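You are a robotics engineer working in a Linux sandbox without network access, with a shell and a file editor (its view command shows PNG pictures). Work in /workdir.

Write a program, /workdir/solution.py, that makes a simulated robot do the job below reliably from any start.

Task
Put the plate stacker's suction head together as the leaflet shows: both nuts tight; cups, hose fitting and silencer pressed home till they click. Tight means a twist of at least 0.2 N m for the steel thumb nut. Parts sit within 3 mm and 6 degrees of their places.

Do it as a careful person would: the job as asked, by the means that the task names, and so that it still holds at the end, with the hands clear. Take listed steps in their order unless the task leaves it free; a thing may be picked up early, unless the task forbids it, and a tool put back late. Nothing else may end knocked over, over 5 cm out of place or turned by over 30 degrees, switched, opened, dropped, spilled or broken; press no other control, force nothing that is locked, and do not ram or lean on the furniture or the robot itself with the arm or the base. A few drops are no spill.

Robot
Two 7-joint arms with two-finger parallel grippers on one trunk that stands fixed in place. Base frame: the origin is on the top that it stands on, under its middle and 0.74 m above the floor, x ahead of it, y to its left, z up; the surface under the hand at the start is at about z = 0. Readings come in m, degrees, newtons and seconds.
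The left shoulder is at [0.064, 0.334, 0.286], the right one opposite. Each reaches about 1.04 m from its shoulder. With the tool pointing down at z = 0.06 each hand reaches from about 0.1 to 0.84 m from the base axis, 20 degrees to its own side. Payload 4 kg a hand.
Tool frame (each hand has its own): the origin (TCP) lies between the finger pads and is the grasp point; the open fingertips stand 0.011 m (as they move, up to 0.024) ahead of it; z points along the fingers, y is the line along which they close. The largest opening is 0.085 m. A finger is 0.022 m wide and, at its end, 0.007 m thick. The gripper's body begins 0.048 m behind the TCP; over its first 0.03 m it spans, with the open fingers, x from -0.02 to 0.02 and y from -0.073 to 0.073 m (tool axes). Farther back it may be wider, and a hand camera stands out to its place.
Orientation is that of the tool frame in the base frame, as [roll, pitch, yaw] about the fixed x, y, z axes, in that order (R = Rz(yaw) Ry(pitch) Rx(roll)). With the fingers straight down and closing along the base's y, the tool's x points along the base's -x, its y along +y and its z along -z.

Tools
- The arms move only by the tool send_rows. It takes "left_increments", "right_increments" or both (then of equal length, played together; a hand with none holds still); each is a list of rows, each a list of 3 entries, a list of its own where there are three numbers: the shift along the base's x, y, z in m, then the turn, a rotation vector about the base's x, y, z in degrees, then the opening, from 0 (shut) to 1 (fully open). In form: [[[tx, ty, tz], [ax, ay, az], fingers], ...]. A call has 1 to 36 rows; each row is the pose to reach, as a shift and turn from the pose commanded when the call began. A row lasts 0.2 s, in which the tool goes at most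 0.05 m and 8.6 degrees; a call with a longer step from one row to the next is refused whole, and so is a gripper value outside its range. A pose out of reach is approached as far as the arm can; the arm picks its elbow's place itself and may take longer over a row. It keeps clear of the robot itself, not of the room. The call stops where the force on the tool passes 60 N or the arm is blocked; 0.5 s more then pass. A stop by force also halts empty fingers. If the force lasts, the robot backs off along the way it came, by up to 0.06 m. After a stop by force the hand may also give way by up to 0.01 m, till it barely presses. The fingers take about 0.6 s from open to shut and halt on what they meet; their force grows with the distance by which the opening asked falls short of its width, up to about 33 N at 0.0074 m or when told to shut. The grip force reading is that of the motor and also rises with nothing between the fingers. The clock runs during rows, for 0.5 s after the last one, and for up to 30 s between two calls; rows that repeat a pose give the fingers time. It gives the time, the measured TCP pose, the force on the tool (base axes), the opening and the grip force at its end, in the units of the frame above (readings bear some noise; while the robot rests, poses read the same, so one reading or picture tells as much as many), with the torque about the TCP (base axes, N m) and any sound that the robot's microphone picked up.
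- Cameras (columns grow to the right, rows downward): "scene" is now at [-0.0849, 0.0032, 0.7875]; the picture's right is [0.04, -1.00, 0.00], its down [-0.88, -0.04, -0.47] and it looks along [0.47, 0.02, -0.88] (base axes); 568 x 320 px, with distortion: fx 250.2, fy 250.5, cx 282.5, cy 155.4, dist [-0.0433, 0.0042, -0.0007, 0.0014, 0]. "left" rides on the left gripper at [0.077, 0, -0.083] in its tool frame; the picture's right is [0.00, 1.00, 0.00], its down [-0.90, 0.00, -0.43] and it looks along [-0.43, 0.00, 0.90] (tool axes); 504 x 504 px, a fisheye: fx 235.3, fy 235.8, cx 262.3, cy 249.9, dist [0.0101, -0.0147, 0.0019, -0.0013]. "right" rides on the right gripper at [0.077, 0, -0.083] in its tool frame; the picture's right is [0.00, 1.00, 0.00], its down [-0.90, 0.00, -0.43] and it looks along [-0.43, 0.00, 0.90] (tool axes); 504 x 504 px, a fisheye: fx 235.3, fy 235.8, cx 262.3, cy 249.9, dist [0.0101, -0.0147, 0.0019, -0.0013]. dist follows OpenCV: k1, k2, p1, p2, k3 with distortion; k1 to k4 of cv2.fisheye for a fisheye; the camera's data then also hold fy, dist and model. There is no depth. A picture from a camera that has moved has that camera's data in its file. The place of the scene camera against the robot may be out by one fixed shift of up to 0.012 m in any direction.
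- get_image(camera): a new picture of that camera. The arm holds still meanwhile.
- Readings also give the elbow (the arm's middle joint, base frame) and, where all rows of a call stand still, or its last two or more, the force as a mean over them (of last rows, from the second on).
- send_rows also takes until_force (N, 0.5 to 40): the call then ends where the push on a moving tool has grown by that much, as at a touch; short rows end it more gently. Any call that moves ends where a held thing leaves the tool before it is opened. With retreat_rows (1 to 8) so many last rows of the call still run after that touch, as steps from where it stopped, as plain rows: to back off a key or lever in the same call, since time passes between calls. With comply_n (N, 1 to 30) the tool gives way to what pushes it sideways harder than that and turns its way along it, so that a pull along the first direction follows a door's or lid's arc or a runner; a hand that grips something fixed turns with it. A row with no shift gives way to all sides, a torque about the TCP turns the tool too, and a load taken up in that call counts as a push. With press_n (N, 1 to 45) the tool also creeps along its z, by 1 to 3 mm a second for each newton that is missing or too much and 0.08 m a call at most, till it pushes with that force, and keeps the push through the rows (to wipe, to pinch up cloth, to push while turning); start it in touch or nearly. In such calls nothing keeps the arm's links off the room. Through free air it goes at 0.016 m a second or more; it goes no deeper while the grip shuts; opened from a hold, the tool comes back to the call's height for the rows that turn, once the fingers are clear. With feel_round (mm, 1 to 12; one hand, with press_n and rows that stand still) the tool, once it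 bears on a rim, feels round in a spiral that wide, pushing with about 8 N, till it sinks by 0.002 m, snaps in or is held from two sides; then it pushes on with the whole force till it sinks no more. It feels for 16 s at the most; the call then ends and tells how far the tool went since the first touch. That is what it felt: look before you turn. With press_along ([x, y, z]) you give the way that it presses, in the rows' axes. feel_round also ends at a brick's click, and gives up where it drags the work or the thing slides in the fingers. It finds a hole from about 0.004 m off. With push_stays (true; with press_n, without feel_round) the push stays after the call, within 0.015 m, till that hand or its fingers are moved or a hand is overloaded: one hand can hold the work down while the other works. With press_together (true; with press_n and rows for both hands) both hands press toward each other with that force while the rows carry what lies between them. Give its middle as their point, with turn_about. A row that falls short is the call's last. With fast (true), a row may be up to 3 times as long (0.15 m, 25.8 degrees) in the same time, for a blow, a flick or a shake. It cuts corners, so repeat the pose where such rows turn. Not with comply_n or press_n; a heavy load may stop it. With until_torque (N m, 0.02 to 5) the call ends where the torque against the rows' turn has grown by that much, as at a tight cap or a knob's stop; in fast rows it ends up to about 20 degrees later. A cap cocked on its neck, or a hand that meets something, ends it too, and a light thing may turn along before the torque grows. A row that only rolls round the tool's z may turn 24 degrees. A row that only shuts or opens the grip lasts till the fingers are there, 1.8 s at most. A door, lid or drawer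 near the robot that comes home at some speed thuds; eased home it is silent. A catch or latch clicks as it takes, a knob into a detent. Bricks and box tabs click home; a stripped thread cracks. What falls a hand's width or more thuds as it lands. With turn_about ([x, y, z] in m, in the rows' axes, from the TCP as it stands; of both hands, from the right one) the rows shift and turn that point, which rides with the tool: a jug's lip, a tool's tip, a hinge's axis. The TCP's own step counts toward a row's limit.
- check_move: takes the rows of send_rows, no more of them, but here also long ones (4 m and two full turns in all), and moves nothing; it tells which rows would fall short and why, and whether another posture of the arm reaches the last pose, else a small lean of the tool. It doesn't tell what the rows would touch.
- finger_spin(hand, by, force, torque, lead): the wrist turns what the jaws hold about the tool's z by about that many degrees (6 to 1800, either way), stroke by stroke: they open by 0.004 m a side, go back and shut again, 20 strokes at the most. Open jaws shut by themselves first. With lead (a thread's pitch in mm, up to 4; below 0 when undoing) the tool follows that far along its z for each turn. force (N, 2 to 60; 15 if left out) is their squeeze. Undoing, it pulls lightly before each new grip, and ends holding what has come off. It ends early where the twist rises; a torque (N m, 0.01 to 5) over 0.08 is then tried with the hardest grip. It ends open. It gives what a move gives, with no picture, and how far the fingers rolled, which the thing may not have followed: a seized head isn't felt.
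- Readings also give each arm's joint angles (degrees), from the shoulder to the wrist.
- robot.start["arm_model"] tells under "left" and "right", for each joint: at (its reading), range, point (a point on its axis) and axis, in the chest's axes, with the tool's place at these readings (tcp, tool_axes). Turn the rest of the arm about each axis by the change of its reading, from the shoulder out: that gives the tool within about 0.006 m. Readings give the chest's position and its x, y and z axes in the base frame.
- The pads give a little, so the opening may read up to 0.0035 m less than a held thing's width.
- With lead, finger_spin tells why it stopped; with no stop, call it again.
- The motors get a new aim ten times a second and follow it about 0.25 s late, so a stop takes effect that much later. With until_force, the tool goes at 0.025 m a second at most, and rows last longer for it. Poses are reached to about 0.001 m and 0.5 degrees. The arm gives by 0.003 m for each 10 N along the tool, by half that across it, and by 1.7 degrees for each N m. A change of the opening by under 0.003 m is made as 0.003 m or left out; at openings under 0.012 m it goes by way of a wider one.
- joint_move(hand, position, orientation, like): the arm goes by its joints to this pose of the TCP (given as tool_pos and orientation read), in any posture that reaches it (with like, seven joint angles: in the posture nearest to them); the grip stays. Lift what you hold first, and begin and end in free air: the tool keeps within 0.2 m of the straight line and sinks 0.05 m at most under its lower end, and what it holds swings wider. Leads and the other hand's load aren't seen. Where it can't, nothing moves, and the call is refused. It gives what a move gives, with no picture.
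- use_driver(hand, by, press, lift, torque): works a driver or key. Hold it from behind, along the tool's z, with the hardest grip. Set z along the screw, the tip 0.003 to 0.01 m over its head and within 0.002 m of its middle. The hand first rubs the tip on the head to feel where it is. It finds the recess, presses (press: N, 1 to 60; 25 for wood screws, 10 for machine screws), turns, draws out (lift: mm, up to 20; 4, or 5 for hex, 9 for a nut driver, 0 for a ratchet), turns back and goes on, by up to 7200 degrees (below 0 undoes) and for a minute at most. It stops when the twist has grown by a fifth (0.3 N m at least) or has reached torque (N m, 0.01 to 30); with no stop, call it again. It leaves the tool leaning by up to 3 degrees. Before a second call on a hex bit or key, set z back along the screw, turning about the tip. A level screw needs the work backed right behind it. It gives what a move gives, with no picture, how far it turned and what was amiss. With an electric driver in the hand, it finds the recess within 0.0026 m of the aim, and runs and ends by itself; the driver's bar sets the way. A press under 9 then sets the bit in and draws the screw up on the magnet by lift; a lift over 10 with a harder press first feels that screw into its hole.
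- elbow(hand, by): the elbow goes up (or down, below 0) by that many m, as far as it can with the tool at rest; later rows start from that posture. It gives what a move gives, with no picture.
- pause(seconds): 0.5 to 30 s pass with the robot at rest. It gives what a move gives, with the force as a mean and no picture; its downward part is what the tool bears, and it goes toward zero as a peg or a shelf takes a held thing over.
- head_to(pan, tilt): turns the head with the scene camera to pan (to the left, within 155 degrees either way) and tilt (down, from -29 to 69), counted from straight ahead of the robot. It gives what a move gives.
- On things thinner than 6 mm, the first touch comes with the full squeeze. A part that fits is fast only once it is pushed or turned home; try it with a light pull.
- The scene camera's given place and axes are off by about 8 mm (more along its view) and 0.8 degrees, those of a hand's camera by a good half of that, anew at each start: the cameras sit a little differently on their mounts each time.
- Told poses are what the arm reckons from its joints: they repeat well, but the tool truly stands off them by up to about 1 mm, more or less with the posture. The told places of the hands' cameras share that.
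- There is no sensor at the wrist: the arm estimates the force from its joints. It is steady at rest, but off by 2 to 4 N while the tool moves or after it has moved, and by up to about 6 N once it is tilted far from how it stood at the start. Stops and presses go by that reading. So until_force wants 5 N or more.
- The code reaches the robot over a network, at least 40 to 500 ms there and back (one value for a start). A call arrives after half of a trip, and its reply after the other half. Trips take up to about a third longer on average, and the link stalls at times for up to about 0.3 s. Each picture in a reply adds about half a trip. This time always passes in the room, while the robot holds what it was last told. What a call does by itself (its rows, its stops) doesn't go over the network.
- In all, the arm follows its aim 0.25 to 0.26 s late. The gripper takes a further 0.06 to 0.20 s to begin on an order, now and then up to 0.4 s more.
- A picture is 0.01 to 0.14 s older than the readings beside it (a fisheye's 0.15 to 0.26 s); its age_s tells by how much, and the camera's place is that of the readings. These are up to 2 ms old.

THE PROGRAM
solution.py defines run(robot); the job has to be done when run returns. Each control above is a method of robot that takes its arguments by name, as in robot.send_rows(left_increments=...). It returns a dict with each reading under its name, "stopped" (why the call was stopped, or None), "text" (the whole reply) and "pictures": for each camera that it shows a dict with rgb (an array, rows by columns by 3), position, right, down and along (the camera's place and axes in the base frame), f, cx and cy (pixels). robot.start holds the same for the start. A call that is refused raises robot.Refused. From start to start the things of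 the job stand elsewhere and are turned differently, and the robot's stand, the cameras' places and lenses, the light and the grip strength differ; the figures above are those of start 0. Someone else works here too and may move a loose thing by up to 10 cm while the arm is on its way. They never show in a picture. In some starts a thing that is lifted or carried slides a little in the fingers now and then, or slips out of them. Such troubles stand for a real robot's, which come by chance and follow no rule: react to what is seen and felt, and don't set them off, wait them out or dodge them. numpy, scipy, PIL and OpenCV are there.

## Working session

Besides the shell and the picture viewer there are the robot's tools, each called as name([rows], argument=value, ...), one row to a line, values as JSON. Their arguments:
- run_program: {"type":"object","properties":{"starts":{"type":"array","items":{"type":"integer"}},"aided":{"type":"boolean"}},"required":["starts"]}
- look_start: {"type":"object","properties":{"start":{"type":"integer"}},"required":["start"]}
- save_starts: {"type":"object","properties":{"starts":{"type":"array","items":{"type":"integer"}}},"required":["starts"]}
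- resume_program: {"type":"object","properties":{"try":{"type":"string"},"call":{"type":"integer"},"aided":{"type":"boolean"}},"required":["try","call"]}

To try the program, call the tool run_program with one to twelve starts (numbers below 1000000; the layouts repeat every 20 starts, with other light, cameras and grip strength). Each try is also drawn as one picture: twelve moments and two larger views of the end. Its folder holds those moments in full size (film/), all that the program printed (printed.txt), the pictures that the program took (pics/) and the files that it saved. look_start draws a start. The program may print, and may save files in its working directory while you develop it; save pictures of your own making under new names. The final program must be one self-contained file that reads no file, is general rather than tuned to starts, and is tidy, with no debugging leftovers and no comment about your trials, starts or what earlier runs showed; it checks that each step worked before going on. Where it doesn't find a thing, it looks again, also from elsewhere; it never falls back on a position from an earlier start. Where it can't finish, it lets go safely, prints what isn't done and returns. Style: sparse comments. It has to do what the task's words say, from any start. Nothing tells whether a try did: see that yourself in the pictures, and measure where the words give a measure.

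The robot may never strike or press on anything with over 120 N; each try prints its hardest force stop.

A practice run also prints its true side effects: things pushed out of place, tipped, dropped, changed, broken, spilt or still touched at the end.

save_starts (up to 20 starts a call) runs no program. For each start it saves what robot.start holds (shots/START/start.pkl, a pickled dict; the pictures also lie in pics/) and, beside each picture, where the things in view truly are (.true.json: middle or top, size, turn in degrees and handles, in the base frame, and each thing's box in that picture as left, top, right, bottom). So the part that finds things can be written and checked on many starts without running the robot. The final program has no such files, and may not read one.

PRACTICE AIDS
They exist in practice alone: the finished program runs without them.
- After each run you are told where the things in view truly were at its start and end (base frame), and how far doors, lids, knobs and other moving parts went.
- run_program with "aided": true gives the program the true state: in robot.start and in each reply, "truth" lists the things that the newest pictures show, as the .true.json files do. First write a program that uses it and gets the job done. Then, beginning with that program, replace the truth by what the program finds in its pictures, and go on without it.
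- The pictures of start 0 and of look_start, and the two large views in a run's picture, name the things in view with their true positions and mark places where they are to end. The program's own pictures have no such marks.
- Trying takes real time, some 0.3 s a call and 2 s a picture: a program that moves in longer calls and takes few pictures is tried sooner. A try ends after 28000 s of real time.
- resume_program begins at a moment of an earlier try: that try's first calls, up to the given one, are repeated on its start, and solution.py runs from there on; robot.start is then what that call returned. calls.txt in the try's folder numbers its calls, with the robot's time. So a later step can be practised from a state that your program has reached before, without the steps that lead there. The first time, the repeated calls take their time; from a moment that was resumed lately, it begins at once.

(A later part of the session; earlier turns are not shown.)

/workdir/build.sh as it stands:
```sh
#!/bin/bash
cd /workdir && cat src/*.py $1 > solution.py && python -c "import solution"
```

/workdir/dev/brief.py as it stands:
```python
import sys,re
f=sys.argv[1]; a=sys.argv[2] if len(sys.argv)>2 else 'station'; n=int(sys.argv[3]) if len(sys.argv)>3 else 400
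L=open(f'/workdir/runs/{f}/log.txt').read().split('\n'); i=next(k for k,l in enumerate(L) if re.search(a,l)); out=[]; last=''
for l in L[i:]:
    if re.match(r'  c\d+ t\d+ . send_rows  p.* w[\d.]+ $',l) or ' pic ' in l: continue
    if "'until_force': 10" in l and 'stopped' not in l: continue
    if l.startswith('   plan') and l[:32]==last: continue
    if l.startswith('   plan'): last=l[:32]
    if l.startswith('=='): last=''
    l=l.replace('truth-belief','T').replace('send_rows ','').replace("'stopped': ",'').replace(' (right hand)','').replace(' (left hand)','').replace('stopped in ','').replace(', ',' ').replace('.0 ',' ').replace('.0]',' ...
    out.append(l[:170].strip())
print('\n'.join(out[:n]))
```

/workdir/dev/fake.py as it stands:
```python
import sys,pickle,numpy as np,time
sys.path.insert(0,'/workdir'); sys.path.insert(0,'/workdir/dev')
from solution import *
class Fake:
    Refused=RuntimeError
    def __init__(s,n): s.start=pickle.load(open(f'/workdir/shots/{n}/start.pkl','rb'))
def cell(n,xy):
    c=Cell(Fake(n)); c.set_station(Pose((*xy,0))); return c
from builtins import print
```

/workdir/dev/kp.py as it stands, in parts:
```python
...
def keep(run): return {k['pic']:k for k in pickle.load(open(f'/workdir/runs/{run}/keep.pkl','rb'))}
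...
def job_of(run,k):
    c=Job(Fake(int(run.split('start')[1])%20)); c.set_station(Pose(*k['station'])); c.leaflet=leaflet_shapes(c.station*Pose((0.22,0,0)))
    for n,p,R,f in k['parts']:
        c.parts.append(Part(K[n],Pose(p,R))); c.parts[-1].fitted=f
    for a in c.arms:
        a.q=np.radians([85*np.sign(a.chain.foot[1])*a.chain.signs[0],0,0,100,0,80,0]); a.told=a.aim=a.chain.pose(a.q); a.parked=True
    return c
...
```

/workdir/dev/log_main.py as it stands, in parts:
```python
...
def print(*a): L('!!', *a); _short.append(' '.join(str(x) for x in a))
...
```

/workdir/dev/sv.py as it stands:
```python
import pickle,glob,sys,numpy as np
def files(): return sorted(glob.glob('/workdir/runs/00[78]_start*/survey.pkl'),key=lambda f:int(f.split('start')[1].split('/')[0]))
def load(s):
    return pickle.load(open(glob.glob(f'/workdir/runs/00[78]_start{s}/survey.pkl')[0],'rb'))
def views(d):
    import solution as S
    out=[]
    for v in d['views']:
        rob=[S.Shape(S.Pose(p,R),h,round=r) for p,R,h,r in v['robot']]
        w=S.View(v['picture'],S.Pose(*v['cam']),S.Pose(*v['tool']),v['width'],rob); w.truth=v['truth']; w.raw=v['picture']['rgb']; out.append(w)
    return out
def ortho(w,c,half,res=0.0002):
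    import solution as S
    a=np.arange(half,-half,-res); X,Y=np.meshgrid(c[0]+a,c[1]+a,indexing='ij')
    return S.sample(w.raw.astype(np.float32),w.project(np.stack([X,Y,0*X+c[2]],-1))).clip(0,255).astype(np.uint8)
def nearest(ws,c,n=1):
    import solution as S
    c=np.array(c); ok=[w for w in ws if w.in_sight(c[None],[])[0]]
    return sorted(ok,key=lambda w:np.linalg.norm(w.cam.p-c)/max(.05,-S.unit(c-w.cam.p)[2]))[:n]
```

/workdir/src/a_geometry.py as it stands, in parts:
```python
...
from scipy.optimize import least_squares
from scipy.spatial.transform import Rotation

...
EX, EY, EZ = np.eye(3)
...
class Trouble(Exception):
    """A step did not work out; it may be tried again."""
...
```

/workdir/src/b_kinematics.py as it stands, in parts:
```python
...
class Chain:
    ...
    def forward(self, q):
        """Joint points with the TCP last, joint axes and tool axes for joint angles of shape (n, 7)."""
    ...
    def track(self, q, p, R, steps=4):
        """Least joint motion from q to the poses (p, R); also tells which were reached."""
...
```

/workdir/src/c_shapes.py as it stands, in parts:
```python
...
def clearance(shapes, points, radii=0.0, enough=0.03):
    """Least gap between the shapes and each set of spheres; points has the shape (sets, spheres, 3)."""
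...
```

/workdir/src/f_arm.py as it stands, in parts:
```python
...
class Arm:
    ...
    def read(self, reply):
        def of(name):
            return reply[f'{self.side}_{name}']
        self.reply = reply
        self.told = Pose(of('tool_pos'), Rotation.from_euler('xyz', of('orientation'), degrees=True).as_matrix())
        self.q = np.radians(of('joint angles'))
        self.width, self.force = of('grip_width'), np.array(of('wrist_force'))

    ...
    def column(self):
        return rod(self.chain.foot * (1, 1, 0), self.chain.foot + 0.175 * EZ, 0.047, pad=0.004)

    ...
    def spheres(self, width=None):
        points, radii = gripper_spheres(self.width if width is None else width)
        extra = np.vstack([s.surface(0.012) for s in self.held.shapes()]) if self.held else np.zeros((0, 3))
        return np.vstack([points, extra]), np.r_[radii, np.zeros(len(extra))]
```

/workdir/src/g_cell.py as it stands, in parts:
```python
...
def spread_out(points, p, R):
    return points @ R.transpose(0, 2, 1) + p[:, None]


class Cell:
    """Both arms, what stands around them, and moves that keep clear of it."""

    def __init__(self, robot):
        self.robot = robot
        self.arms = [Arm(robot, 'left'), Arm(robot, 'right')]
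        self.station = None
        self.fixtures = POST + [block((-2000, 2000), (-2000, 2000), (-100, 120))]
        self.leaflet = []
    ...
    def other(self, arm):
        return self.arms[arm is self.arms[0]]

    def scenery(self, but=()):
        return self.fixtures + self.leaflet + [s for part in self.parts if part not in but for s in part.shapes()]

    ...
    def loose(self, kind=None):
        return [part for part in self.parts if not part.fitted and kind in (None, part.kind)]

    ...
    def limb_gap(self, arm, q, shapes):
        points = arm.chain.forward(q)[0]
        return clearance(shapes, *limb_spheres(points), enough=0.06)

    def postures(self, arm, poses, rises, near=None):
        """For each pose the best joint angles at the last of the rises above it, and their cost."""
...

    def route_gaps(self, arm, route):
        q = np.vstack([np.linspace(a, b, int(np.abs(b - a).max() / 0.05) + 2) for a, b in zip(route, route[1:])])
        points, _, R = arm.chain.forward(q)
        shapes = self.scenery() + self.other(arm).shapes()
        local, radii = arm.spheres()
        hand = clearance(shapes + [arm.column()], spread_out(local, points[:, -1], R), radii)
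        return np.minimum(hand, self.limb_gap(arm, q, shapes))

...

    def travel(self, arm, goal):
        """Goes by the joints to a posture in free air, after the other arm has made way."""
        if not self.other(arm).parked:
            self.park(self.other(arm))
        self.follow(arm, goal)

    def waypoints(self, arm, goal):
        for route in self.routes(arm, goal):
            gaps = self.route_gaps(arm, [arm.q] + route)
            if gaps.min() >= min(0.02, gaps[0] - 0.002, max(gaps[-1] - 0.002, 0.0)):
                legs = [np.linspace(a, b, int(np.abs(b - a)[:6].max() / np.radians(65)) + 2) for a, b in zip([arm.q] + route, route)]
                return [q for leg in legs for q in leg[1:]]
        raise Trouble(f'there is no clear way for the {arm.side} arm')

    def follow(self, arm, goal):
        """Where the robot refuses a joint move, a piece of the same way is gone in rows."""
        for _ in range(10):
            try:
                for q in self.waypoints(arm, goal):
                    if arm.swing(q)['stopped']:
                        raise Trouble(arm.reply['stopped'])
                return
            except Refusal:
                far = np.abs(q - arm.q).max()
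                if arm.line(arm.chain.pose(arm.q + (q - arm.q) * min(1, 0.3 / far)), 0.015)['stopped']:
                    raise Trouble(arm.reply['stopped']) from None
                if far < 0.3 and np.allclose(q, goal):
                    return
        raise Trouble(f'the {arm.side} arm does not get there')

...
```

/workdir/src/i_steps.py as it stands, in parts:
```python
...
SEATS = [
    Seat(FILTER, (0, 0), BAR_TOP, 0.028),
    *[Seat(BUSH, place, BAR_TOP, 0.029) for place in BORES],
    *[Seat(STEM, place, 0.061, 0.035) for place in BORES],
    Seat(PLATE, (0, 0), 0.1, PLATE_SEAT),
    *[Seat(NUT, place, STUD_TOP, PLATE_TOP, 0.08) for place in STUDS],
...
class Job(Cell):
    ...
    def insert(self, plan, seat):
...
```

```bash
cd /workdir && cat dev/t_plan.py dev/t_plan2.py dev/par.sh; cat src/d_camera.py
```

```text
import sys; sys.path.insert(0,'/workdir/dev'); sys.path.insert(0,'/workdir')
from sv import *
from fake import *
import solution as S
K={k.name:k for k in (FILTER,BUSH,STEM,NUT,CUP,FITTING,SILENCER,PLATE)}
for s in map(int,sys.argv[1:]):
    d=load(s); c=Job(Fake(s)); c.set_station(Pose(*d['station'])); c.leaflet=leaflet_shapes(c.station*Pose((0.22,0,0)))
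    c.parts=[Part(K[n],Pose(p,R)) for n,p,R in pickle.load(open(f'/tmp/det{s}.pkl','rb'))]
    out=[]; t=time.time()
    for seat in SEATS:
        part=c.loose(seat.kind)[0]
        for k in range(3):
            p=c.plan(part,seat)
            out.append(f"{seat.kind.name[-4:]}:"+(f"{p.arm.side[0]}{angle(p.grasp.tool.axis,-EZ):.0f}"+(f"s{p.grasp.short*1e3:.0f}" if p.grasp.short else '')+('' if p.seats else 'STAGE')+(f"c{p.cost:.0f}" if p.cost>4 else '') if p else 'NONE'))
            if not p or p.seats: break
            part.pose=p.place.part
        part.pose,part.fitted=c.station*seat.pose,True
    print(s,round(time.time()-t),' '.join(out))
import sys; sys.path.insert(0,'/workdir/dev'); sys.path.insert(0,'/workdir')
from sv import *
from fake import *
import solution as S
K={k.name:k for k in (FILTER,BUSH,STEM,NUT,CUP,FITTING,SILENCER,PLATE)}
def setup(s,upto):
    d=load(s); c=Job(Fake(s)); c.set_station(Pose(*d['station'])); c.leaflet=leaflet_shapes(c.station*Pose((0.22,0,0)))
    c.parts=[Part(K[n],Pose(p,R)) for n,p,R in pickle.load(open(f'/tmp/det{s}.pkl','rb'))]
    for seat in SEATS[:upto]:
        part=c.loose(seat.kind)[0]; part.pose,part.fitted=c.station*seat.pose,True
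    return c,c.loose(SEATS[upto].kind)[0],SEATS[upto]
def why(c,part):
    k=part.kind; print(k.name,(part.middle*1e3).round(1),part.pose.axis.round(2),'rel',((part.middle-c.station.p)*1e3).round(1))
    sh=c.scenery([part])
    for name,gs in [(t,k.grasps(t,False)) for t in (0,30,45,60,90,120,135,150)]+[(f'e{t}',k.end_grasps(t)) for t in (0,20,-20)]:
        if not gs: continue
        facing=[p for p in rolled(k,part.pose) if (p*gs[0].tool).axis[2]<-0.45]
        us=[g for g in gs if any(p(g.corners)[:,2].min()>0.0009 for p in facing)]
        r=[]
        for g in us[:16:3]:
            st=free_stances(g,facing,sh,(0.007,0.004)); r.append(f"{len(st)}"+''.join(a.side[0] for a in c.arms if best_stance(c,a,st,HOVER)))
        print('  ',name,len(facing),len(us),r)
    print('  spots',[(p*1e3).round()[:2].tolist() for p in itertools.islice(free_spots(c,part),6)])
if __name__=='__main__':
  for s,i in ((3,16),(4,4),(8,17)):
    c,part,seat=setup(s,i); why(c,part)
#!/bin/bash
# usage: par.sh script.py "a b c" "d e f"
export OMP_NUM_THREADS=1
python $1 $2 > /tmp/a.txt 2>&1 &
python $1 $3 > /tmp/b.txt 2>&1
wait; cat /tmp/a.txt /tmp/b.txt


# ---------------------------------------------------------------- pictures

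def camera_pose(picture):
    u, _, vt = np.linalg.svd(np.column_stack([picture['right'], picture['down'], picture['along']]))
    return Pose(picture['position'], u @ vt)


def sample(image, uv):
    flat = np.asarray(uv, np.float32).reshape(-1, 2)
    grid = np.zeros((len(flat) // 1024 * 1024 + 1024, 2), np.float32)
    grid[:len(flat)] = flat
    values = cv2.remap(image, grid.reshape(-1, 1024, 2), None, cv2.INTER_LINEAR)
    return values.reshape((-1,) + image.shape[2:])[:len(flat)].reshape(np.shape(uv)[:-1] + image.shape[2:])


class View:
    """A picture with the pose of its camera; for a hand's camera also the tool's pose and opening."""

    def __init__(self, picture, cam, tool=None, width=0.0, robot=()):
        self.cam, self.tool, self.width, self.robot = cam, tool, width, list(robot)
        self.rgb = cv2.GaussianBlur(np.asarray(picture['rgb'], np.float32), (0, 0), 0.6)
        self.f = np.array([picture['f'], picture.get('fy', picture['f'])])
        self.centre = np.array([picture['cx'], picture['cy']])
        self.k = np.array(picture.get('dist', np.zeros(5)), float)
        self.fisheye = picture.get('model') == 'fisheye'

    def bend(self, theta):
        t, k = theta ** 2, self.k
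        return 1 + t * (k[0] + t * (k[1] + t * (k[2] + t * k[3])))

    def project(self, points, cam=None):
        q = (cam or self.cam).local(points)
        if self.fisheye:
            r = np.hypot(q[..., :1], q[..., 1:2]) + 1e-12
            theta = np.minimum(np.arctan2(r, q[..., 2:]), 1.5)
            return q[..., :2] / r * theta * self.bend(theta) * self.f + self.centre
        xy = np.clip(q[..., :2] / np.maximum(q[..., 2:], 1e-3), -2, 2)
        r2 = (xy ** 2).sum(-1, keepdims=True)
        return xy * (1 + r2 * (self.k[0] + r2 * self.k[1])) * self.f + self.centre

    def rays(self, uv):
        xy = (np.asarray(uv, float) - self.centre) / self.f
        r = theta = np.linalg.norm(xy, axis=-1, keepdims=True) + 1e-12
        for _ in range(4):
            theta = r / self.bend(theta)
        return np.concatenate([xy / r * np.sin(theta), np.cos(theta)], -1) @ self.cam.R.T

    def inside(self, uv, margin=6):
        size = np.array(self.rgb.shape[1::-1])
        framed = ((uv > margin) & (uv < size - margin)).all(-1)
        return framed & (np.linalg.norm(uv - self.centre, axis=-1) < 250 - margin) if self.fisheye else framed

    def in_sight(self, points, shapes, slack=0.0015):
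        """Which points show in the picture with neither the robot nor one of the shapes before them."""
        away = points - self.cam.p
        far = np.linalg.norm(away, axis=-1)
        seen = self.inside(self.project(points))
        for shape in self.robot + list(shapes):
            seen &= shape.hit(self.cam.p, away / far[..., None]) > far - slack
        return seen

    def normals(self, points, tangents):
        uv = self.project(points)
        along = unit(self.project(points + 1e-4 * tangents) - uv)
        return uv, along[:, ::-1] * (1, -1)

    def steps(self, uv, normal, offsets):
        """Colour change per pixel across a line, at offsets along its normal."""
        along = normal[:, ::-1] * (-1, 1)
        at = uv[:, None] + offsets[:, None] * normal[:, None]
        change = sum(sample(self.rgb, at + 0.6 * normal[:, None] + s * along[:, None])
                     - sample(self.rgb, at - 0.6 * normal[:, None] + s * along[:, None]) for s in (-0.8, 0, 0.8))
        return np.linalg.norm(change, axis=-1) / 3.6

    def edges(self, points, tangents, reach):
        """The picture's edge next to each point of an outline: its pixel, its normal and whether there is one."""
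        uv, normal = self.normals(points, tangents)
        offsets = np.arange(-reach - 0.5, reach + 0.6, 0.25)
        g = self.steps(uv, normal, offsets)
        peak = (g[:, 1:-1] >= g[:, :-2]) & (g[:, 1:-1] > g[:, 2:])
        worth = peak * np.sqrt(g[:, 1:-1]) * np.exp(-0.7 * (offsets[1:-1] / reach) ** 2)
        i, k = np.arange(len(g)), worth.argmax(1) + 1
        a, b, c = g[i, k - 1], g[i, k], g[i, k + 1]
        offset = offsets[k] + 0.125 * np.clip((a - c) / (a - 2 * b + c - 1e-9), -1, 1)
        return uv + offset[:, None] * normal, normal, (worth.max(1) > 0) & (b > 4)


def circle(centre, radius, n):
    a = (np.arange(n) + 0.5) * 2 * np.pi / n
    return np.c_[radius * np.cos(a), radius * np.sin(a), 0 * a] + centre, np.c_[-np.sin(a), np.cos(a), 0 * a]


def stroke(a, b, n):
    a, b = np.array(a, float), np.array(b, float)
    return a + (np.arange(n)[:, None] + 0.5) / n * (b - a), np.tile(unit(b - a), (n, 1))


def rectangle(hx, hy, z, spacing=0.008):
    corners = np.array([(-hx, -hy, z), (hx, -hy, z), (hx, hy, z), (-hx, hy, z)])
    return [stroke(a, b, int(np.linalg.norm(b - a) / spacing)) for a, b in zip(corners, np.roll(corners, -1, 0))]


def joined(curves):
    return np.vstack([c[0] for c in curves]), np.vstack([c[1] for c in curves])


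def bar_outline(bores=True):
    curves = rectangle(0.03175, 0.135, BAR_TOP) + rectangle(0.052, 0.15, 0.0078, 0.012)
    curves += [circle((x, y, BAR_TOP), 0.00525, 16) for x, y in (AIR_IN, EXHAUST)]
    if bores:
        curves += [circle((0, 0, BAR_TOP), 0.0114, 28)] + [circle((x, y, BAR_TOP), 0.00837, 20) for x, y in BORES]
    return joined(curves)


def fit_edges(views, place, outlines, start, spread, reaches=(3, 2, 1.5), prior=None):
    """Fits parameters so that the outlines fall on the pictures' edges.

    place(v, i) gives the outline's pose and the camera's pose for view i, outlines(v, i) its visible points and
    tangents. spread holds the parameters' standard deviations about prior. Returns them and the share that fits.
    """
    v, spread = np.array(start, float), np.array(spread, float)
    prior = v.copy() if prior is None else prior
    share = 0.0
    for reach in reaches:
        matches, total = [], 0
        for i, view in enumerate(views):
            pose, cam = place(v, i)
            points, tangents = outlines(v, i)
            if len(points):
                seen = view.cam * cam.inv() * pose
                uv, normal, found = view.edges(seen(points), tangents @ seen.R.T, reach)
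                matches.append((i, points[found], uv[found], normal[found]))
                total += len(points)
        if sum(len(m[1]) for m in matches) < 8:
            return v, 0.0

        def misses(u):
            gaps = []
            for i, points, uv, normal in matches:
                pose, cam = place(u, i)
                gaps.append(((views[i].project(pose(points), cam) - uv) * normal).sum(1))
            return np.concatenate(gaps)

        scale = max(0.35, reach / 4)
        for _ in range(3):
            r = misses(v)
            J = np.column_stack([(misses(v + 1e-6 * e) - r) / 1e-6 for e in np.eye(len(v))])
            weight = 1 / (1 + (r / scale) ** 2) / 0.7 ** 2
            v = v - np.linalg.solve((J.T * weight) @ J + np.diag(spread ** -2), (J.T * weight) @ r + (v - prior) / spread ** 2)
        share = (np.abs(misses(v)) < 0.8).sum() / total
    return v, share
```

```bash
cd /workdir && cat src/e3_sight.py
```

```text
# ---------------------------------------------------------------- finding parts

# Per skin: weight, mean and spread of log brightness, log red/green and log blue/green, all relative to the table.
LOOKS = {
    TABLE: [(3.0, (0, 0, 0), (0.08, 0.016, 0.022))],
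    SHADE: [(0.4, (-0.35, 0.005, -0.01), (0.2, 0.025, 0.04))],
    STEEL: [(0.6, (-0.1, -0.085, 0.19), (0.42, 0.03, 0.05)), (0.4, (-0.55, -0.02, 0.05), (0.28, 0.035, 0.07))],
    DARK: [(1.0, (-0.95, -0.06, 0.16), (0.35, 0.04, 0.08)), (0.3, (-1.8, 0, 0.05), (0.5, 0.1, 0.2))],
    PLEATS: [(0.5, (-0.2, -0.03, 0.08), (0.3, 0.022, 0.04))],
    BRASS: [(0.6, (-0.3, 0.14, -0.7), (0.35, 0.06, 0.22)), (0.4, (-1.1, 0.24, -1.0), (0.5, 0.13, 0.38))],
    BRONZE: [(0.5, (-0.5, 0.22, -0.3), (0.3, 0.07, 0.11))],
    BLUE: [(1.0, (-0.55, -0.55, 0.68), (0.4, 0.16, 0.16))],
    RED: [(1.0, (-0.65, 0.74, -0.4), (0.45, 0.16, 0.22))],
}
MAY_SHOW = [(TABLE, SHADE, 1), (STEEL, SHADE, 1), (STEEL, DARK, 0.6), (STEEL, PLEATS, 0.5), (DARK, STEEL, 0.3), (PLEATS, SHADE, 0.5),
            (PLEATS, STEEL, 0.3), (BRASS, BRONZE, 0.4), (BRONZE, BRASS, 0.2)]
PASSES_FOR = {TABLE: [TABLE], STEEL: [STEEL, DARK, BLUE, PLEATS, TABLE], BLUE: [BLUE, DARK], DARK: [DARK, STEEL],
              PLEATS: [PLEATS, STEEL, DARK], BRASS: [BRASS, BRONZE, DARK], BRONZE: [BRONZE, BRASS],
              RED: [RED, BRONZE, DARK], OTHER: list(range(SHADE))}
RANGE = 0.4


def grown(mask, by):
    return cv2.dilate(mask.astype(np.uint8), cv2.getStructuringElement(cv2.MORPH_ELLIPSE, (2 * by + 1,) * 2)) > 0


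def backdrop(view, shapes):
    """Per pixel the distance to the nearest of the shapes, and its skin."""
    h, w = view.rgb.shape[:2]
    uv = np.stack(np.meshgrid(np.arange(0.5, w, 2), np.arange(0.5, h, 2)), -1)
    rays = view.rays(uv)
    depth, skin = np.full(uv.shape[:2], 9.0, np.float32), np.full(uv.shape[:2], OTHER, np.uint8)
    for shape in shapes + view.robot:
        away, size = shape.pose.p - view.cam.p, np.linalg.norm(shape.half)
        i = np.nonzero(rays @ away > (np.sqrt(away @ away - size ** 2) if away @ away > size ** 2 else -np.inf))
        far = shape.hit(view.cam.p, rays[i])
        skin[i] = np.where(far < depth[i], shape.skin, skin[i])
        depth[i] = np.minimum(far, depth[i])
    skin[~view.inside(uv, 3)], depth[~view.inside(uv, 3)] = OTHER, 0
    return [cv2.resize(layer, (w, h), interpolation=cv2.INTER_NEAREST) for layer in (depth, skin)]


def skin_odds(view, table):
    """How likely each pixel shows each skin, with the light taken from the table around it."""
    log = np.log(view.rgb + 4)
    colour = np.dstack([log.mean(-1), log[..., 0] - log[..., 1], log[..., 2] - log[..., 1]])
    colour -= np.median(colour[table], 0)
    plain = np.float32(table & (np.abs(colour) < (0.45, 0.04, 0.055)).all(-1))[..., None]
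    small = cv2.resize(np.dstack([colour * plain, plain]), (63, 63), interpolation=cv2.INTER_AREA)
    light = cv2.resize(cv2.GaussianBlur(small, (0, 0), 2.5), colour.shape[1::-1])
    colour -= light[..., :3] / (light[..., 3:] + 0.02)
    odds = np.array([sum(weight / np.prod(spread) * np.exp(-0.5 * (((colour - np.float32(mean)) / np.float32(spread)) ** 2).sum(-1))
                         for weight, mean, spread in LOOKS[skin]) for skin in sorted(LOOKS)], np.float32)
    odds /= odds.sum(0) + 0.02
    mixed = odds.copy()
    for skin, look, share in MAY_SHOW:
        mixed[skin] += share * odds[look]
    return mixed[:SHADE]


def appraise(view, shapes):
    """Notes in the view how much each pixel speaks for each skin and against what the shapes would show there."""
    view.depth, skin = backdrop(view, shapes)
    table = (skin == TABLE) & (view.depth < 0.6)
    odds = skin_odds(view, table if table.sum() > 500 else skin != OTHER)
    near = {s: grown(skin == s, 7 if s == OTHER else 2) for s in PASSES_FOR}
    passes = np.zeros(odds.shape, bool)
    for s, mask in near.items():
        passes[PASSES_FOR[s]] |= mask
    passes[[STEEL, DARK, PLEATS]] |= near[BLUE] & near[TABLE]
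    expected = np.where(passes, odds, 0).max(0)
    view.gain = np.float16(np.log(odds + 0.05) - np.log(expected + 0.05))
    view.gain[:, skin == OTHER] = 0
    view.table = np.float16(odds[TABLE])
    return view


def paint(view, kind, pose):
    """The pixels that the part would cover in the picture, and their skins."""
    uv = view.project(pose(kind.pieces))
    corner = np.floor(uv.min((0, 1))).astype(int)
    w, h = np.ceil(uv.max((0, 1))).astype(int) - corner + 1
    patch = np.zeros((h, w), np.uint8)
    eye = pose.local(view.cam.p)[2]
    for i in np.argsort([-abs((a[1] + b[1]) / 2 - eye) for a, b, _ in kind.sections]):
        cv2.fillConvexPoly(patch, cv2.convexHull(np.int32((uv[i] - corner) * 16)), kind.sections[i][2], shift=4)
    rows, columns = np.nonzero(patch)
    return rows + corner[1], columns + corner[0], patch[rows, columns]


def evidence(view, kind, pose, shifts, taken=None):
    """The gain of each pixel of the part for each shift of it; nan where it is hidden."""
    middle = pose(kind.length / 2 * EZ)
    rows, columns, skins = paint(view, kind, pose)
    thin = 1 + len(rows) // 500
    du, dv = np.int32(np.round(view.project(middle + shifts) - view.project(middle))).T
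    h, w = view.depth.shape
    at = np.clip(rows[::thin] + dv[:, None], 0, h - 1), np.clip(columns[::thin] + du[:, None], 0, w - 1)
    gain = np.float32(view.gain[skins[::thin], at[0], at[1]])
    hidden = view.depth[at] < np.linalg.norm(middle - view.cam.p) - 0.6 * np.abs(kind.pieces).max() - 0.005
    return np.where(hidden if taken is None else hidden | taken[at], np.nan, gain), thin


def support(views, kind, pose, shifts, taken):
    total = np.zeros(len(shifts))
    for view in views:
        gain, thin = evidence(view, kind, pose, shifts, taken.get(view))
        total += np.nansum(gain, 1) * thin
    return total


def verdict(view, part):
    """Whether the part shows where it is believed to be: its mean gain, or None where the view cannot tell."""
    if not watching([view], part.middle):
        return None
    gain = evidence(view, part.kind, part.pose, grid(0.002, 0.001))[0]
    gain = gain[np.nansum(gain, 1).argmax()]
    telling = np.abs(np.nan_to_num(gain)) > 0.5
    return float(gain[telling].mean()) if telling.mean() > 0.4 else None


def watching(views, point):
    found = []
    for view in views:
        uv, far = view.project(point), np.linalg.norm(point - view.cam.p)
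        if far < RANGE and view.inside(uv, 15) and view.depth[int(uv[1]), int(uv[0])] > far - 0.02:
            found.append(view)
    return found


def witnesses(views, part):
    """The newest view, and the three nearest of the others that show something at the part's place."""
    near = sorted(watching(views[1:], part.middle), key=lambda view: np.linalg.norm(view.cam.p - part.middle))
    return views[:1] + list(itertools.islice((view for view in near if (verdict(view, part) or 0) > -1), 3))


def covered(view, parts):
    mask = np.zeros(view.depth.shape, bool)
    for part in parts:
        if view.inside(view.project(part.middle), -80):
            rows, columns, _ = paint(view, part.kind, part.pose)
            mask[np.clip(rows, 0, mask.shape[0] - 1), np.clip(columns, 0, mask.shape[1] - 1)] = True
    return mask


def blobs(view, parts):
    """Patches that neither the station nor a known part accounts for: their ray, area and share of each skin."""
    odd = (view.gain[1:].max(0) > 1.5) & ~grown(covered(view, parts), 3) & (view.depth < RANGE)
    odd = cv2.morphologyEx(np.uint8(odd), cv2.MORPH_CLOSE, np.ones((3, 3), np.uint8))
    odd = cv2.morphologyEx(odd, cv2.MORPH_OPEN, np.ones((3, 3), np.uint8))
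    n, labels, stats, centres = cv2.connectedComponentsWithStats(odd)
    for i in 1 + np.argsort(-stats[1:, 4]):
        mask = labels == i
        area = stats[i, 4] * (np.median(view.depth[mask]) / view.f[0]) ** 2
        if area > 1.1e-4:
            yield view.rays(centres[i]), area, np.bincount(view.gain[1:, mask].argmax(0) + 1, minlength=8) / mask.sum()


def levels(fixtures, point):
    """Heights of the tops under and next to a point."""
    rays = unit(np.array([(x, y, -1) for x in (-0.004, 0, 0.004) for y in (-0.004, 0, 0.004)]))
    tops = 2 + np.min([s.hit(np.r_[point[:2], 2], rays) for s in fixtures if s.skin != OTHER], 0) * rays[:, 2]
    return {round(z, 3) for z in tops if -0.01 < z < 0.08}


def identify(views, ray, kinds, fixtures, others):
    """The resting part of one of the kinds that best accounts for what the first view shows along the ray."""
    first, taken = views[0], {}
    taken[first] = covered(first, others)

    def at_height(z):
        return first.cam.p + ray * (z - first.cam.p[2]) / min(ray[2], -0.1)

    floors = [z for z in set().union(*(levels(fixtures, at_height(z)) for z in (0.01, 0.025, 0.04, 0.06, 0.08)))
              if z in levels(fixtures, at_height(z + 0.012))]
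    guesses = []
    for kind in kinds:
        shifts = grid(0.05, 0.005) if kind is PLATE else grid(0.014, 0.002)
        for rest, z in itertools.product(kind.rests(), floors + [0.012] * (kind is PLATE)):
            pose = rest.shifted(at_height(z + rest(kind.length / 2 * EZ)[2]) * (1, 1, 0) + z * EZ)
            total = support([first], kind, pose, shifts, taken)
            guesses.append((total.max(), Part(kind, pose.shifted(shifts[total.argmax()]))))
    if not guesses:
        return None
    guesses.sort(key=lambda guess: -guess[0])
    views = witnesses(views, guesses[0][1])
    taken.update({view: covered(view, others) for view in views[1:]})
    best, found, tried = 0.0, None, collections.Counter()
    for total, part in guesses:
        sort = part.kind, round(part.pose.axis[2])
        tried[sort] += 1
        if tried[sort] <= 4 and total > 0.55 * guesses[0][0]:
            total = settle(views, part, taken) * np.mean([sharpness(view, part) for view in views])
            total *= 1 if part.pose.axis[2] > 0.9 else 0.9
            if total > best:
                best, found = total, part
                part.range = min(np.linalg.norm(view.cam.p - part.middle) for view in views) if len(views) > 2 else RANGE
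    return found


def settle(views, part, taken):
    """Shifts and turns the part on its support to where the views back it best."""
    for reach, yaws in ((0.006, (0,)), (0.002, (0, -7, 7)), (0.001, (0, -3, 3))):
        shifts = grid(reach, 0.001)
        level = abs(part.pose.axis[2]) > 0.99 and part.kind is not PLATE
        poses = [part.moved(np.r_[0, 0, 0, 0, 0, np.radians(yaw) * (0.3 if part.kind is PLATE else 1)]) for yaw in yaws[:1 if level else 3]]
        totals = np.array([support(views, part.kind, pose, shifts, taken) for pose in poses])
        i, k = np.unravel_index(totals.argmax(), totals.shape)
        part.pose = poses[i].shifted(shifts[k])
    return totals.max()


def sharpness(view, part):
    """How much of the part's outline lies on edges of the picture, from 0 to 1."""
    points, tangents = part_edges(view, part.kind, part.pose, [])
    if len(points) < 10:
        return 0.5
    steps = view.steps(*view.normals(part.pose(points), tangents @ part.pose.R.T), np.array([-0.7, 0, 0.7])).max(1)
    return float((steps / (steps + 8)).mean())


def likely_kinds(area, shares):
    if area > 0.0016 and shares[[STEEL, DARK]].sum() > 0.7:
        return [PLATE]
    kinds = [BUSH, SILENCER] * int(shares[BRASS] + shares[BRONZE] > 0.25) + [CUP] * int(shares[RED] > 0.25)
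    return kinds + [FITTING] * int(shares[BLUE] > 0.15) + [NUT, FILTER, STEM] * int(shares[[STEEL, DARK, PLEATS]].sum() > 0.6)


def part_edges(view, kind, pose, shapes):
    points, tangents = kind.edges(pose.local(view.cam.p))
    seen = view.in_sight(pose(points), shapes) & view.in_sight(pose(points), [s.placed(pose) for s in kind.core], 0.0004)
    return points[seen], tangents[seen]


def refine(views, part, spread, shapes, reaches=(3, 2, 1.5)):
    """Fits the part's outline to the views; all but the first may be off by a little. Returns the share that fits."""
    def place(v, i):
        return part.moved(v).shifted(v[3 + 3 * i:6 + 3 * i] * (i > 0)), views[i].cam

    spread = np.r_[spread, [0.0005] * 3 * (len(views) - 1)]
    v, share = fit_edges(views, place, lambda v, i: part_edges(views[i], part.kind, place(v, i)[0], shapes),
                         np.zeros(len(spread)), spread, reaches)
    part.pose = part.moved(v)
    return share


def measure(views, part, others, shapes):
    """Pins down the pose of a resting part; one that lies may also lean on something."""
    views = witnesses(views, part)
    taken = {view: covered(view, others) for view in views}
    kind, spread = part.kind, np.r_[0.002, 0.002, 0.0004, np.radians([0.3, 0.3, 3])]
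    if abs(part.pose.axis[2]) < 0.95:
        centred = kind.resting(part.pose.R)
        floor = part.middle - centred(kind.length / 2 * EZ)
        level = unit(np.cross(EZ, part.pose.axis))
        props = [s for s in shapes if s.pose.p[2] + (np.abs(s.pose.R) @ s.half)[2] > floor[2] + 0.002]
        propped = clearance(props, part.pose(kind.pieces).reshape(1, -1, 3))[0] < 0.002
        options = [Part(kind, kind.resting(turn(np.radians(lean) * level) @ part.pose.R).shifted(floor))
                   for lean in ((0, 8, -8, 16, -16, 24, -24, 32, -32) if propped else (0,))]
        scores = [settle(views, option, taken) * np.mean([sharpness(view, option) for view in views]) for option in options]
        part.pose = options[np.argmax(np.multiply(scores, np.r_[1.08, np.ones(len(scores) - 1)]))].pose
        spread = np.r_[0.002, 0.002, 0.0007, np.radians([2, 2, 4] if propped else [0.5, 0.5, 4])]
    elif kind is not STEM:
        settle(views, part, taken)
    return refine(views[:3], part, spread, shapes)


def shows_at(view, part, shapes):
    """Whether the part's outline shows in the picture at its height, give or take a little."""
    trial = Part(part.kind, part.pose)
    share = refine([view], trial, np.r_[0.0007, 0.0007, 0.002, np.radians([1, 1, 0.3])], shapes, (2.5, 1.5))
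    return share > 0.45 and np.linalg.norm(trial.middle - part.middle) < 0.0022


def bar_offset(view, station, shapes):
    """How far the bar shows from where it is reckoned to be; this takes out the error of the arm's posture."""
    visible = station_edges(view, station, bar_outline(), shapes)
    v, share = fit_edges([view], lambda v, i: (station.shifted(v), view.cam), lambda v, i: visible, np.zeros(3),
                         [0.001] * 3, (2.5, 1.5))
    return v if share > 0.5 and len(visible[0]) > 40 else np.zeros(3)


def find_leaflet(views, station):
    """The middle of the leaflet's lower edge: there is table in front of it and beside it, but not on it."""
    slope = turn(np.radians(30) * EY)
    edge = [(0, y, 0.004) for y in np.linspace(-0.2, 0.2, 21)]
    sides = np.array([(0, y, z) for y in (-0.21, 0.21) for z in np.linspace(0.01, 0.08, 8)])
    inner = np.vstack([np.add(edge, 0.004 * EZ), sides * (1, 0.975, 1)]) @ slope.T
    outer = np.vstack([np.add(edge, -0.008 * EX), (sides * (1, 1.025, 1)) @ slope.T])
    pose, best = station * Pose((0.24, 0, 0)), 0.0
    for shifts, yaws in ((grid(0.12, 0.008), range(-16, 17, 2)), (grid(0.008, 0.002), (-1, -0.5, 0, 0.5, 1))):
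        scores = np.zeros((len(yaws), len(shifts)))
        for view, (i, yaw) in itertools.product(views, enumerate(yaws)):
            turned = Pose(pose.p, about_z(yaw) @ pose.R)
            table = np.float32(view.table) * (view.depth > 0.12) * (view.depth < 2)
            clear = np.float32(view.depth > 0.12)
            a, b = (view.project(turned(points) + shifts[:, None]) for points in (outer, inner))
            scores[i] += ((sample(table, a) - sample(table, b)) * sample(clear, a) * sample(clear, b)).sum(1)
        i, k = np.unravel_index(scores.argmax(), scores.shape)
        pose, best = Pose(pose.p + shifts[k], about_z(yaws[i]) @ pose.R), scores.max()
    return pose if best > 25 else None
```

```bash
cd /workdir && python dev/brief.py 018_start0 station 400 | grep -v "^plan\|until_force: 8} p[^{]*$" | cut -c1-150
```

```text
station [289.5 -140.1 -0] [[0 0 0.2] [-0.3 -0.5 0.4]] Counter({plunger stem: 4 suction cup: 3 keeper plate: 1 dust filter: 1 silencer: 1 thumb nut: 1 
== dust filter [0 0 28] cpu 16
measured dust filter [116.6 -18.8 18.5] tilt 0 share 0.83 T [-0.2 -0.1 0.5] tilt 0
!! dust filter: the fingers did not close on it
measured dust filter [157.1 65.8 18.9] tilt 0 share 0.92 T [0.4 0.3 0.1] tilt 0
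in hand T [0.1 -0.5 -0.4] tilt 1
c65 t156 r {until_force: 8} p[0.6 0.7 79.2] F[-0 -0 2] w21.7 {row 13: F}
left 0.0
shows True 0.8 [0.7 0.4 -0.3] T [1.5 0.1 0] tilt 0
== guide bush [17 36 29] cpu 22
measured guide bush [91.4 105.3 15.9] tilt 0 share 0.88 T [0 -0.2 0.1] tilt 0
in hand T [0.4 0 0.5] tilt 1
c81 t182 r {until_force: 8} p[17.1 36.3 77.7] F[-1 -1 1] w22 {row 13: F}
left 0.5
shows True 0.94 [0.4 0.6 -0.1] T [0.6 0 0] tilt 0
== guide bush [17 -36 29] cpu 24
measured guide bush [-154 173.8 15.9] tilt 0 share 0.86 T [0.4 0.3 0.1] tilt 0
in hand T [1 -0.5 -0] tilt 1
left 0.3
shows True 0.96 [0.1 0.3 -0.3] T [0.3 0 0] tilt 0
== guide bush [-17 36 29] cpu 25
measured guide bush [33.5 394.2 9.9] tilt 83 share 0.72 T [0.9 -0.2 -0.9] tilt 83
measured guide bush [34.5 394.1 8.7] tilt 82 share 0.79 T [-0.1 0 0.3] tilt 83
c143 t323 l {until_force: 6} p[-149.5 33.2 28.2] F[-0 3 4] w20.3
measured guide bush [-149.7 24.4 9.5] tilt 83 share 0.77 T [0.1 -0.3 -0.5] tilt 83
in hand T [0.5 -0.2 0.2] tilt 0
left -0.6
shows True 0.88 [0.6 -0.1 -0] T [0.6 0.2 0] tilt 0
== guide bush [-17 -36 29] cpu 51
measured guide bush [-13.3 440.4 15.8] tilt 0 share 0.81 T [0.8 0.7 0.2] tilt 0
in hand T [0.5 0.6 0.7] tilt 0
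left 0.1
shows True 0.94 [-0.5 0.3 -0.5] T [-0.7 0.2 0] tilt 0
== plunger stem [17 36 35] cpu 53
measured plunger stem [3.1 216.4 38.9] tilt 0 share 0.67 T [1.4 0.7 0.1] tilt 0
in hand T [1.1 0.4 0.8] tilt 0
left 0.1
shows True 0.76 [-0.1 0.4 -0.3] T [1.6 0 0.5] tilt 0
== plunger stem [17 -36 35] cpu 54
measured plunger stem [3.2 258.4 38.8] tilt 0 share 0.67 T [1.2 0.7 0.2] tilt 0
in hand T [0.4 0.4 0.4] tilt 0
left 0.1
shows True 0.77 [-0.1 0.8 -0.6] T [1.3 0 0.5] tilt 0
== plunger stem [-17 36 35] cpu 55
measured plunger stem [3.2 300.3 38.8] tilt 0 share 0.78 T [1.3 0.8 0.2] tilt 0
in hand T [1.9 -0.5 0] tilt 0
left 0.4
shows True 0.87 [-0.1 0.4 -1.1] T [1.6 0.2 0.5] tilt 0
== plunger stem [-17 -36 35] cpu 56
measured plunger stem [3 342.4 38.8] tilt 0 share 0.81 T [1.4 0.7 0.2] tilt 0
in hand T [0.4 -0.6 -0.1] tilt 0
c255 t535 r {until_force: 8} p[-16.7 -35.6 95.9] F[0 -1 1] w9.5 {row 14: F}
left 0.2
shows True 0.8 [0.3 0.5 0.6] T [1.3 0.2 0.5] tilt 0
== keeper plate [0 0 67] cpu 57
measured keeper plate [99.9 260.4 15.1] tilt 0 share 0.99 T [0.6 -0.3 -0.1] tilt 0
in hand T [0.7 -0.5 -0.3] tilt 0
left -0.7
shows True 0.91 [0.2 -0.2 -0.8] T [0.5 0.1 0] tilt 0
== thumb nut [0 78 80] cpu 58
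measured thumb nut [112.4 -199.9 7.5] tilt 0 share 0.77 T [0 0 0.5] tilt 0
in hand T [0.7 0.3 -0.1] tilt 1
left -0.1
c291 t659 r finger_sp {by: 720 lead: 1.25 torque: 0.6} p[0.3 78 106.4] F[-1 0 2] w38.8 {fingers rolled: 720.0 strokes: 6}
c293 t720 r finger_sp {by: 720 lead: 1.25 torque: 0.6} p[0.3 78 103.8] F[-1 -0 0] w38.8 {fingers rolled: 720.0 strokes: 6}
c295 t781 r finger_sp {by: 720 lead: 1.25 torque: 0.6} p[0.2 78.2 100.6] F[-0 0 0] w38.5 {fingers rolled: 720.0 strokes: 6}
c297 t830 r finger_sp {by: 720 lead: 1.25 torque: 0.6} p[0.1 78.6 103.5] F[-2 -1 0] w38.5 {the twist at the wrist rose to the torque asked for fingers
shows True 0.66 [0.3 0.1 -0.3] T [0.8 0.1 -0.5] tilt 0
== thumb nut [0 -78 80] cpu 60
measured thumb nut [-173.8 -307.4 7.5] tilt 0 share 0.78 T [0.2 -0.5 0.5] tilt 0
c318 t879 r {until_force: 6} p[131.4 106.9 28.3] F[0 0 3] w25.9 {row 11: F}
measured thumb nut [125.2 100.8 7.6] tilt 0 share 0.76 T [0.2 0.3 0.4] tilt 0
in hand T [0.2 1.1 -0.7] tilt 0
c334 t906 r {until_force: 8} p[0.4 -78.3 108.5] F[-1 0 2] w25.9 {row 7: F}
left 0.5
c335 t958 r finger_sp {by: 720 lead: 1.25 torque: 0.6} p[0.4 -78.6 106.4] F[-1 -1 2] w38.8 {fingers rolled: 720.0 strokes: 5}
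c337 t1018 r finger_sp {by: 720 lead: 1.25 torque: 0.6} p[0.3 -77.7 103.4] F[-0 -1 0] w38.8 {fingers rolled: 720.0 strokes: 5}
c339 t1078 r finger_sp {by: 720 lead: 1.25 torque: 0.6} p[0.3 -78.2 101.6] F[-1 0 -0] w38.8 {fingers rolled: 720.0 strokes: 5}
c341 t1120 r finger_sp {by: 720 lead: 1.25 torque: 0.6} p[0.5 -78.3 103.7] F[-1 0 0] w38.8 {it turns too hard or the strokes slip at about 0.55 N m fi
c343 t1189 r finger_sp {by: 720 lead: 1.25 torque: 0.6} p[0.7 -77.5 104.7] F[-1 -0 0] w38.8 {the twist at the wrist rose to the torque asked for finge
shows True 0.8 [0.2 -0 -0.2] T [0.1 0.1 -0.5] tilt 0
== suction cup [17 36 91] cpu 68
measured suction cup [-42 -217.3 31.1] tilt 0 share 0.57 T [0.5 0.3 -0.1] tilt 0
in hand T [0.5 -0.3 -0.7] tilt 0
c368 t1242 l {until_force: 8} p[17.4 35.9 130] F[-0 -1 2] w26.9 {row 8: F}
left 2.6
c369 t1244 l {press_n: 12} p[17.7 35.7 129.7] F[-1 -0 11] w26.9
c370 t1246 l {press_n: 18} p[17.7 35.4 128.5] F[-1 2 17] w26.9 {heard: snap}
shows False 0.58 [0.3 -0.5 2.3] T [0.6 0 0] tilt 0
c377 t1257 l {until_force: 8} p[17 35.9 138] F[-1 -1 2] w0 {row 13: F}
== suction cup [17 -36 91] cpu 70
measured suction cup [-42.4 -259.2 31.2] tilt 0 share 0.55 T [0.8 0.3 -0.2] tilt 0
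in hand T [0.4 -0.3 -0.4] tilt 1
left 1.4
c392 t1291 l {press_n: 12} p[20.9 -33.1 128.5] F[-0 1 11] w27.6
c393 t1293 l {press_n: 18} p[21.2 -33.2 127.2] F[-0 3 18] w27.6 {heard: snap}
shows True 0.64 [0.7 0.6 1.8] T [0.3 0 0] tilt 0
== suction cup [-17 36 91] cpu 71
measured suction cup [-42.3 -301 31.2] tilt 0 share 0.61 T [0.7 0.1 -0.2] tilt 0
in hand T [0.8 0.2 -0.7] tilt 0
left 1.8
c413 t1329 l {press_n: 12} p[-11.5 36.3 128.6] F[-0 -1 12] w26.9
c414 t1331 l {press_n: 18} p[-11.5 36.7 127.8] F[-2 1 19] w26.9 {heard: snap}
shows True 0.6 [0.8 -0.6 0.5] T [1.6 -0.8 0] tilt 0
== suction cup [-17 -36 91] cpu 72
measured suction cup [-41.6 -343.2 31.2] tilt 0 share 0.64 T [0.1 0.3 -0.2] tilt 0
in hand T [0.3 0.5 0.8] tilt 1
c435 t1373 r {until_force: 8} p[-16.5 -35.7 129.2] F[-2 -2 1] w27.6 {row 8: F}
left 1.3
c436 t1375 r {press_n: 12} p[-16.2 -35.4 128.8] F[-4 -3 14] w27.6
c437 t1377 r {press_n: 18} p[-16.8 -35.7 127.7] F[-4 -3 18] w27.6 {heard: snap}
shows True 0.58 [0.7 0.6 1.1] T [0.3 1.2 0] tilt 0
== hose fitting [0 119 39.5] cpu 73
measured hose fitting [116.3 -116.3 8.1] tilt 90 share 0.72
in hand
left 0.6
c457 t1423 r {press_n: 12} p[-13.7 133.1 76.3] F[-3 2 12] w15.7
c458 t1424 r {press_n: 18} p[-13.8 133.2 76.1] F[-2 2 18] w15.7
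c459 t1426 r {press_n: 24} p[-13.8 133.3 76] F[-3 2 23] w15.7
c460 t1428 r {press_n: 30} p[-14 132.7 74.7] F[-4 2 30] w15.7 {heard: snap}
shows True 0.7 [-0 -0.1 0.1]
== silencer [0 -119 39.5] cpu 75
measured silencer [174.6 15.9 8.9] tilt 90 share 0.72
in hand
left -2.0
shows False 0.65 [0.5 -0.6 2.3]
c485 t1483 r {until_force: 8} p[1.3 -118.7 109.8] F[-0 0 1] w0 {row 13: F}
c486 t1485 r {press_n: 14} p[1.3 -118.5 109.5] F[-1 -0 13] w0
c487 t1486 r {press_n: 22} p[1.1 -118.6 108.4] F[-2 -1 22] w0 {heard: snap}
!! The suction head is assembled.
```

```bash
cd /workdir && cp -r src /workdir/dev/src_018 && python - <<'E'
import re
p='src/g_cell.py'; s=open(p).read()
a=s.index("    def route_gaps("); b=s.index("    def travel(")
s=s[:a]+'''    def gaps(self, arm, q):
        """How far the arm and its load stay from all else in each of the postures."""
        points, _, R = arm.chain.forward(q)
        shapes = self.scenery() + self.other(arm).shapes()
        local, radii = arm.spheres()
        hand = clearance(shapes + [arm.column()], spread_out(local, points[:, -1], R), radii)
        return np.minimum(hand, self.limb_gap(arm, q, shapes))

    def detours(self, arm, q):
        """Postures around q through which a way may lead: higher up, tucked in and swung aside."""
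        chain, rises = arm.chain, np.array([0.05, 0.12, 0.22])[:, None]
        pose = chain.pose(q)
        higher = chain.track(np.tile(q, (3, 1)), pose.p + rises * EZ, np.tile(pose.R, (3, 1, 1)), 6)[0]
        tucked = np.r_[q[0], np.radians([-5, 0, 95, 0, 90]), q[6]]
        swung = [p + np.radians([pan, 0, 0, 0, 0, 0, 0]) for p in (*higher, tucked) for pan in (0, 20, -20, 50, -50)]
        swung = np.clip(swung, chain.low + 0.04, chain.high - 0.04)
        return swung[self.gaps(arm, swung) > 0.012]

    def waypoints(self, arm, goal):
        """The shortest clear way to a posture, in pieces that the robot will not bend much."""
        nodes = np.vstack([arm.q, goal, self.detours(arm, arm.q), self.detours(arm, goal)])
        lengths = np.linalg.norm((nodes[:, None] - nodes) * (1, 1, 1, 1, 0.5, 0.5, 0.3), axis=-1) + 0.2
        needs = np.minimum(self.gaps(arm, nodes) - 0.002, 0.02)

        @functools.cache
        def clear(i, k):
            return self.gaps(arm, between(nodes[i], nodes[k], 0.04)).min() >= min(needs[i], max(needs[k], 0))

        while True:
            before, way = dijkstra(lengths, indices=0, return_predecessors=True)[1], [1]
            if before[1] < 0:
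                raise Trouble(f'there is no clear way for the {arm.side} arm')
            while way[0]:
                way.insert(0, before[way[0]])
            blocked = next((leg for leg in zip(way, way[1:]) if not clear(*leg)), None)
            if not blocked:
                return [q for i, k in zip(way, way[1:]) for q in between(nodes[i], nodes[k], 1.1, 6)[1:]]
            lengths[blocked] = np.inf

'''+s[b:]
a=s.index("    def waypoints(self, arm, goal):\n        for route"); b=s.index("    def follow(")
s=s[:a]+s[b:]
s=s.replace('''class Cell:''','''def between(a, b, step, joints=7):
    return np.linspace(a, b, int(np.abs(b - a)[:joints].max() / step) + 2)


class Cell:''')
open(p,'w').write(s)
p='src/a_geometry.py'; s=open(p).read()
s=s.replace("from scipy.spatial","from scipy.sparse.csgraph import dijkstra\nfrom scipy.spatial")
open(p,'w').write(s)
E
./build.sh dev/log_main.py; cat > /tmp/r1.py <<'E'
import sys; sys.path.insert(0,'/workdir/dev')
from kp import *
for run,si in (('018_start7',2),('018_start3',12)):
    ks=keep(run); k=ks[max(ks)]; c=job_of(run,k)
    seat=SEATS[si]; print(seat.kind.name)
    for part in sorted(c.loose(seat.kind), key=lambda part: np.linalg.norm(part.middle - c.station.p)):
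        plan=c.plan(part,seat); arm=plan.arm
        print(arm.side, np.degrees(plan.pick.q).round(), plan.pick.tool.p.round(3), plan.cost)
        t=time.time()
        for q in c.waypoints(arm,plan.pick.q): print('   ',np.degrees(q).round(), arm.chain.pose(q).p.round(2))
        print(time.time()-t)
E
python /tmp/r1.py
```

```text
guide bush
left [ 140.   61.   53.   94.   -4.   52. -101.] [ 0.094 -0.142  0.027] 4.8824364697735225Traceback (most recent call last):
  File "/tmp/r1.py", line 10, in <module>
    for q in c.waypoints(arm,plan.pick.q): print('   ',np.degrees(q).round(), arm.chain.pose(q).p.round(2))
             ~~~~~~~~~~~^^^^^^^^^^^^^^^^^
  File "/workdir/solution.py", line 1247, in waypoints
    raise Trouble(f'there is no clear way for the {arm.side} arm')
solution.Trouble: there is no clear way for the left arm
```

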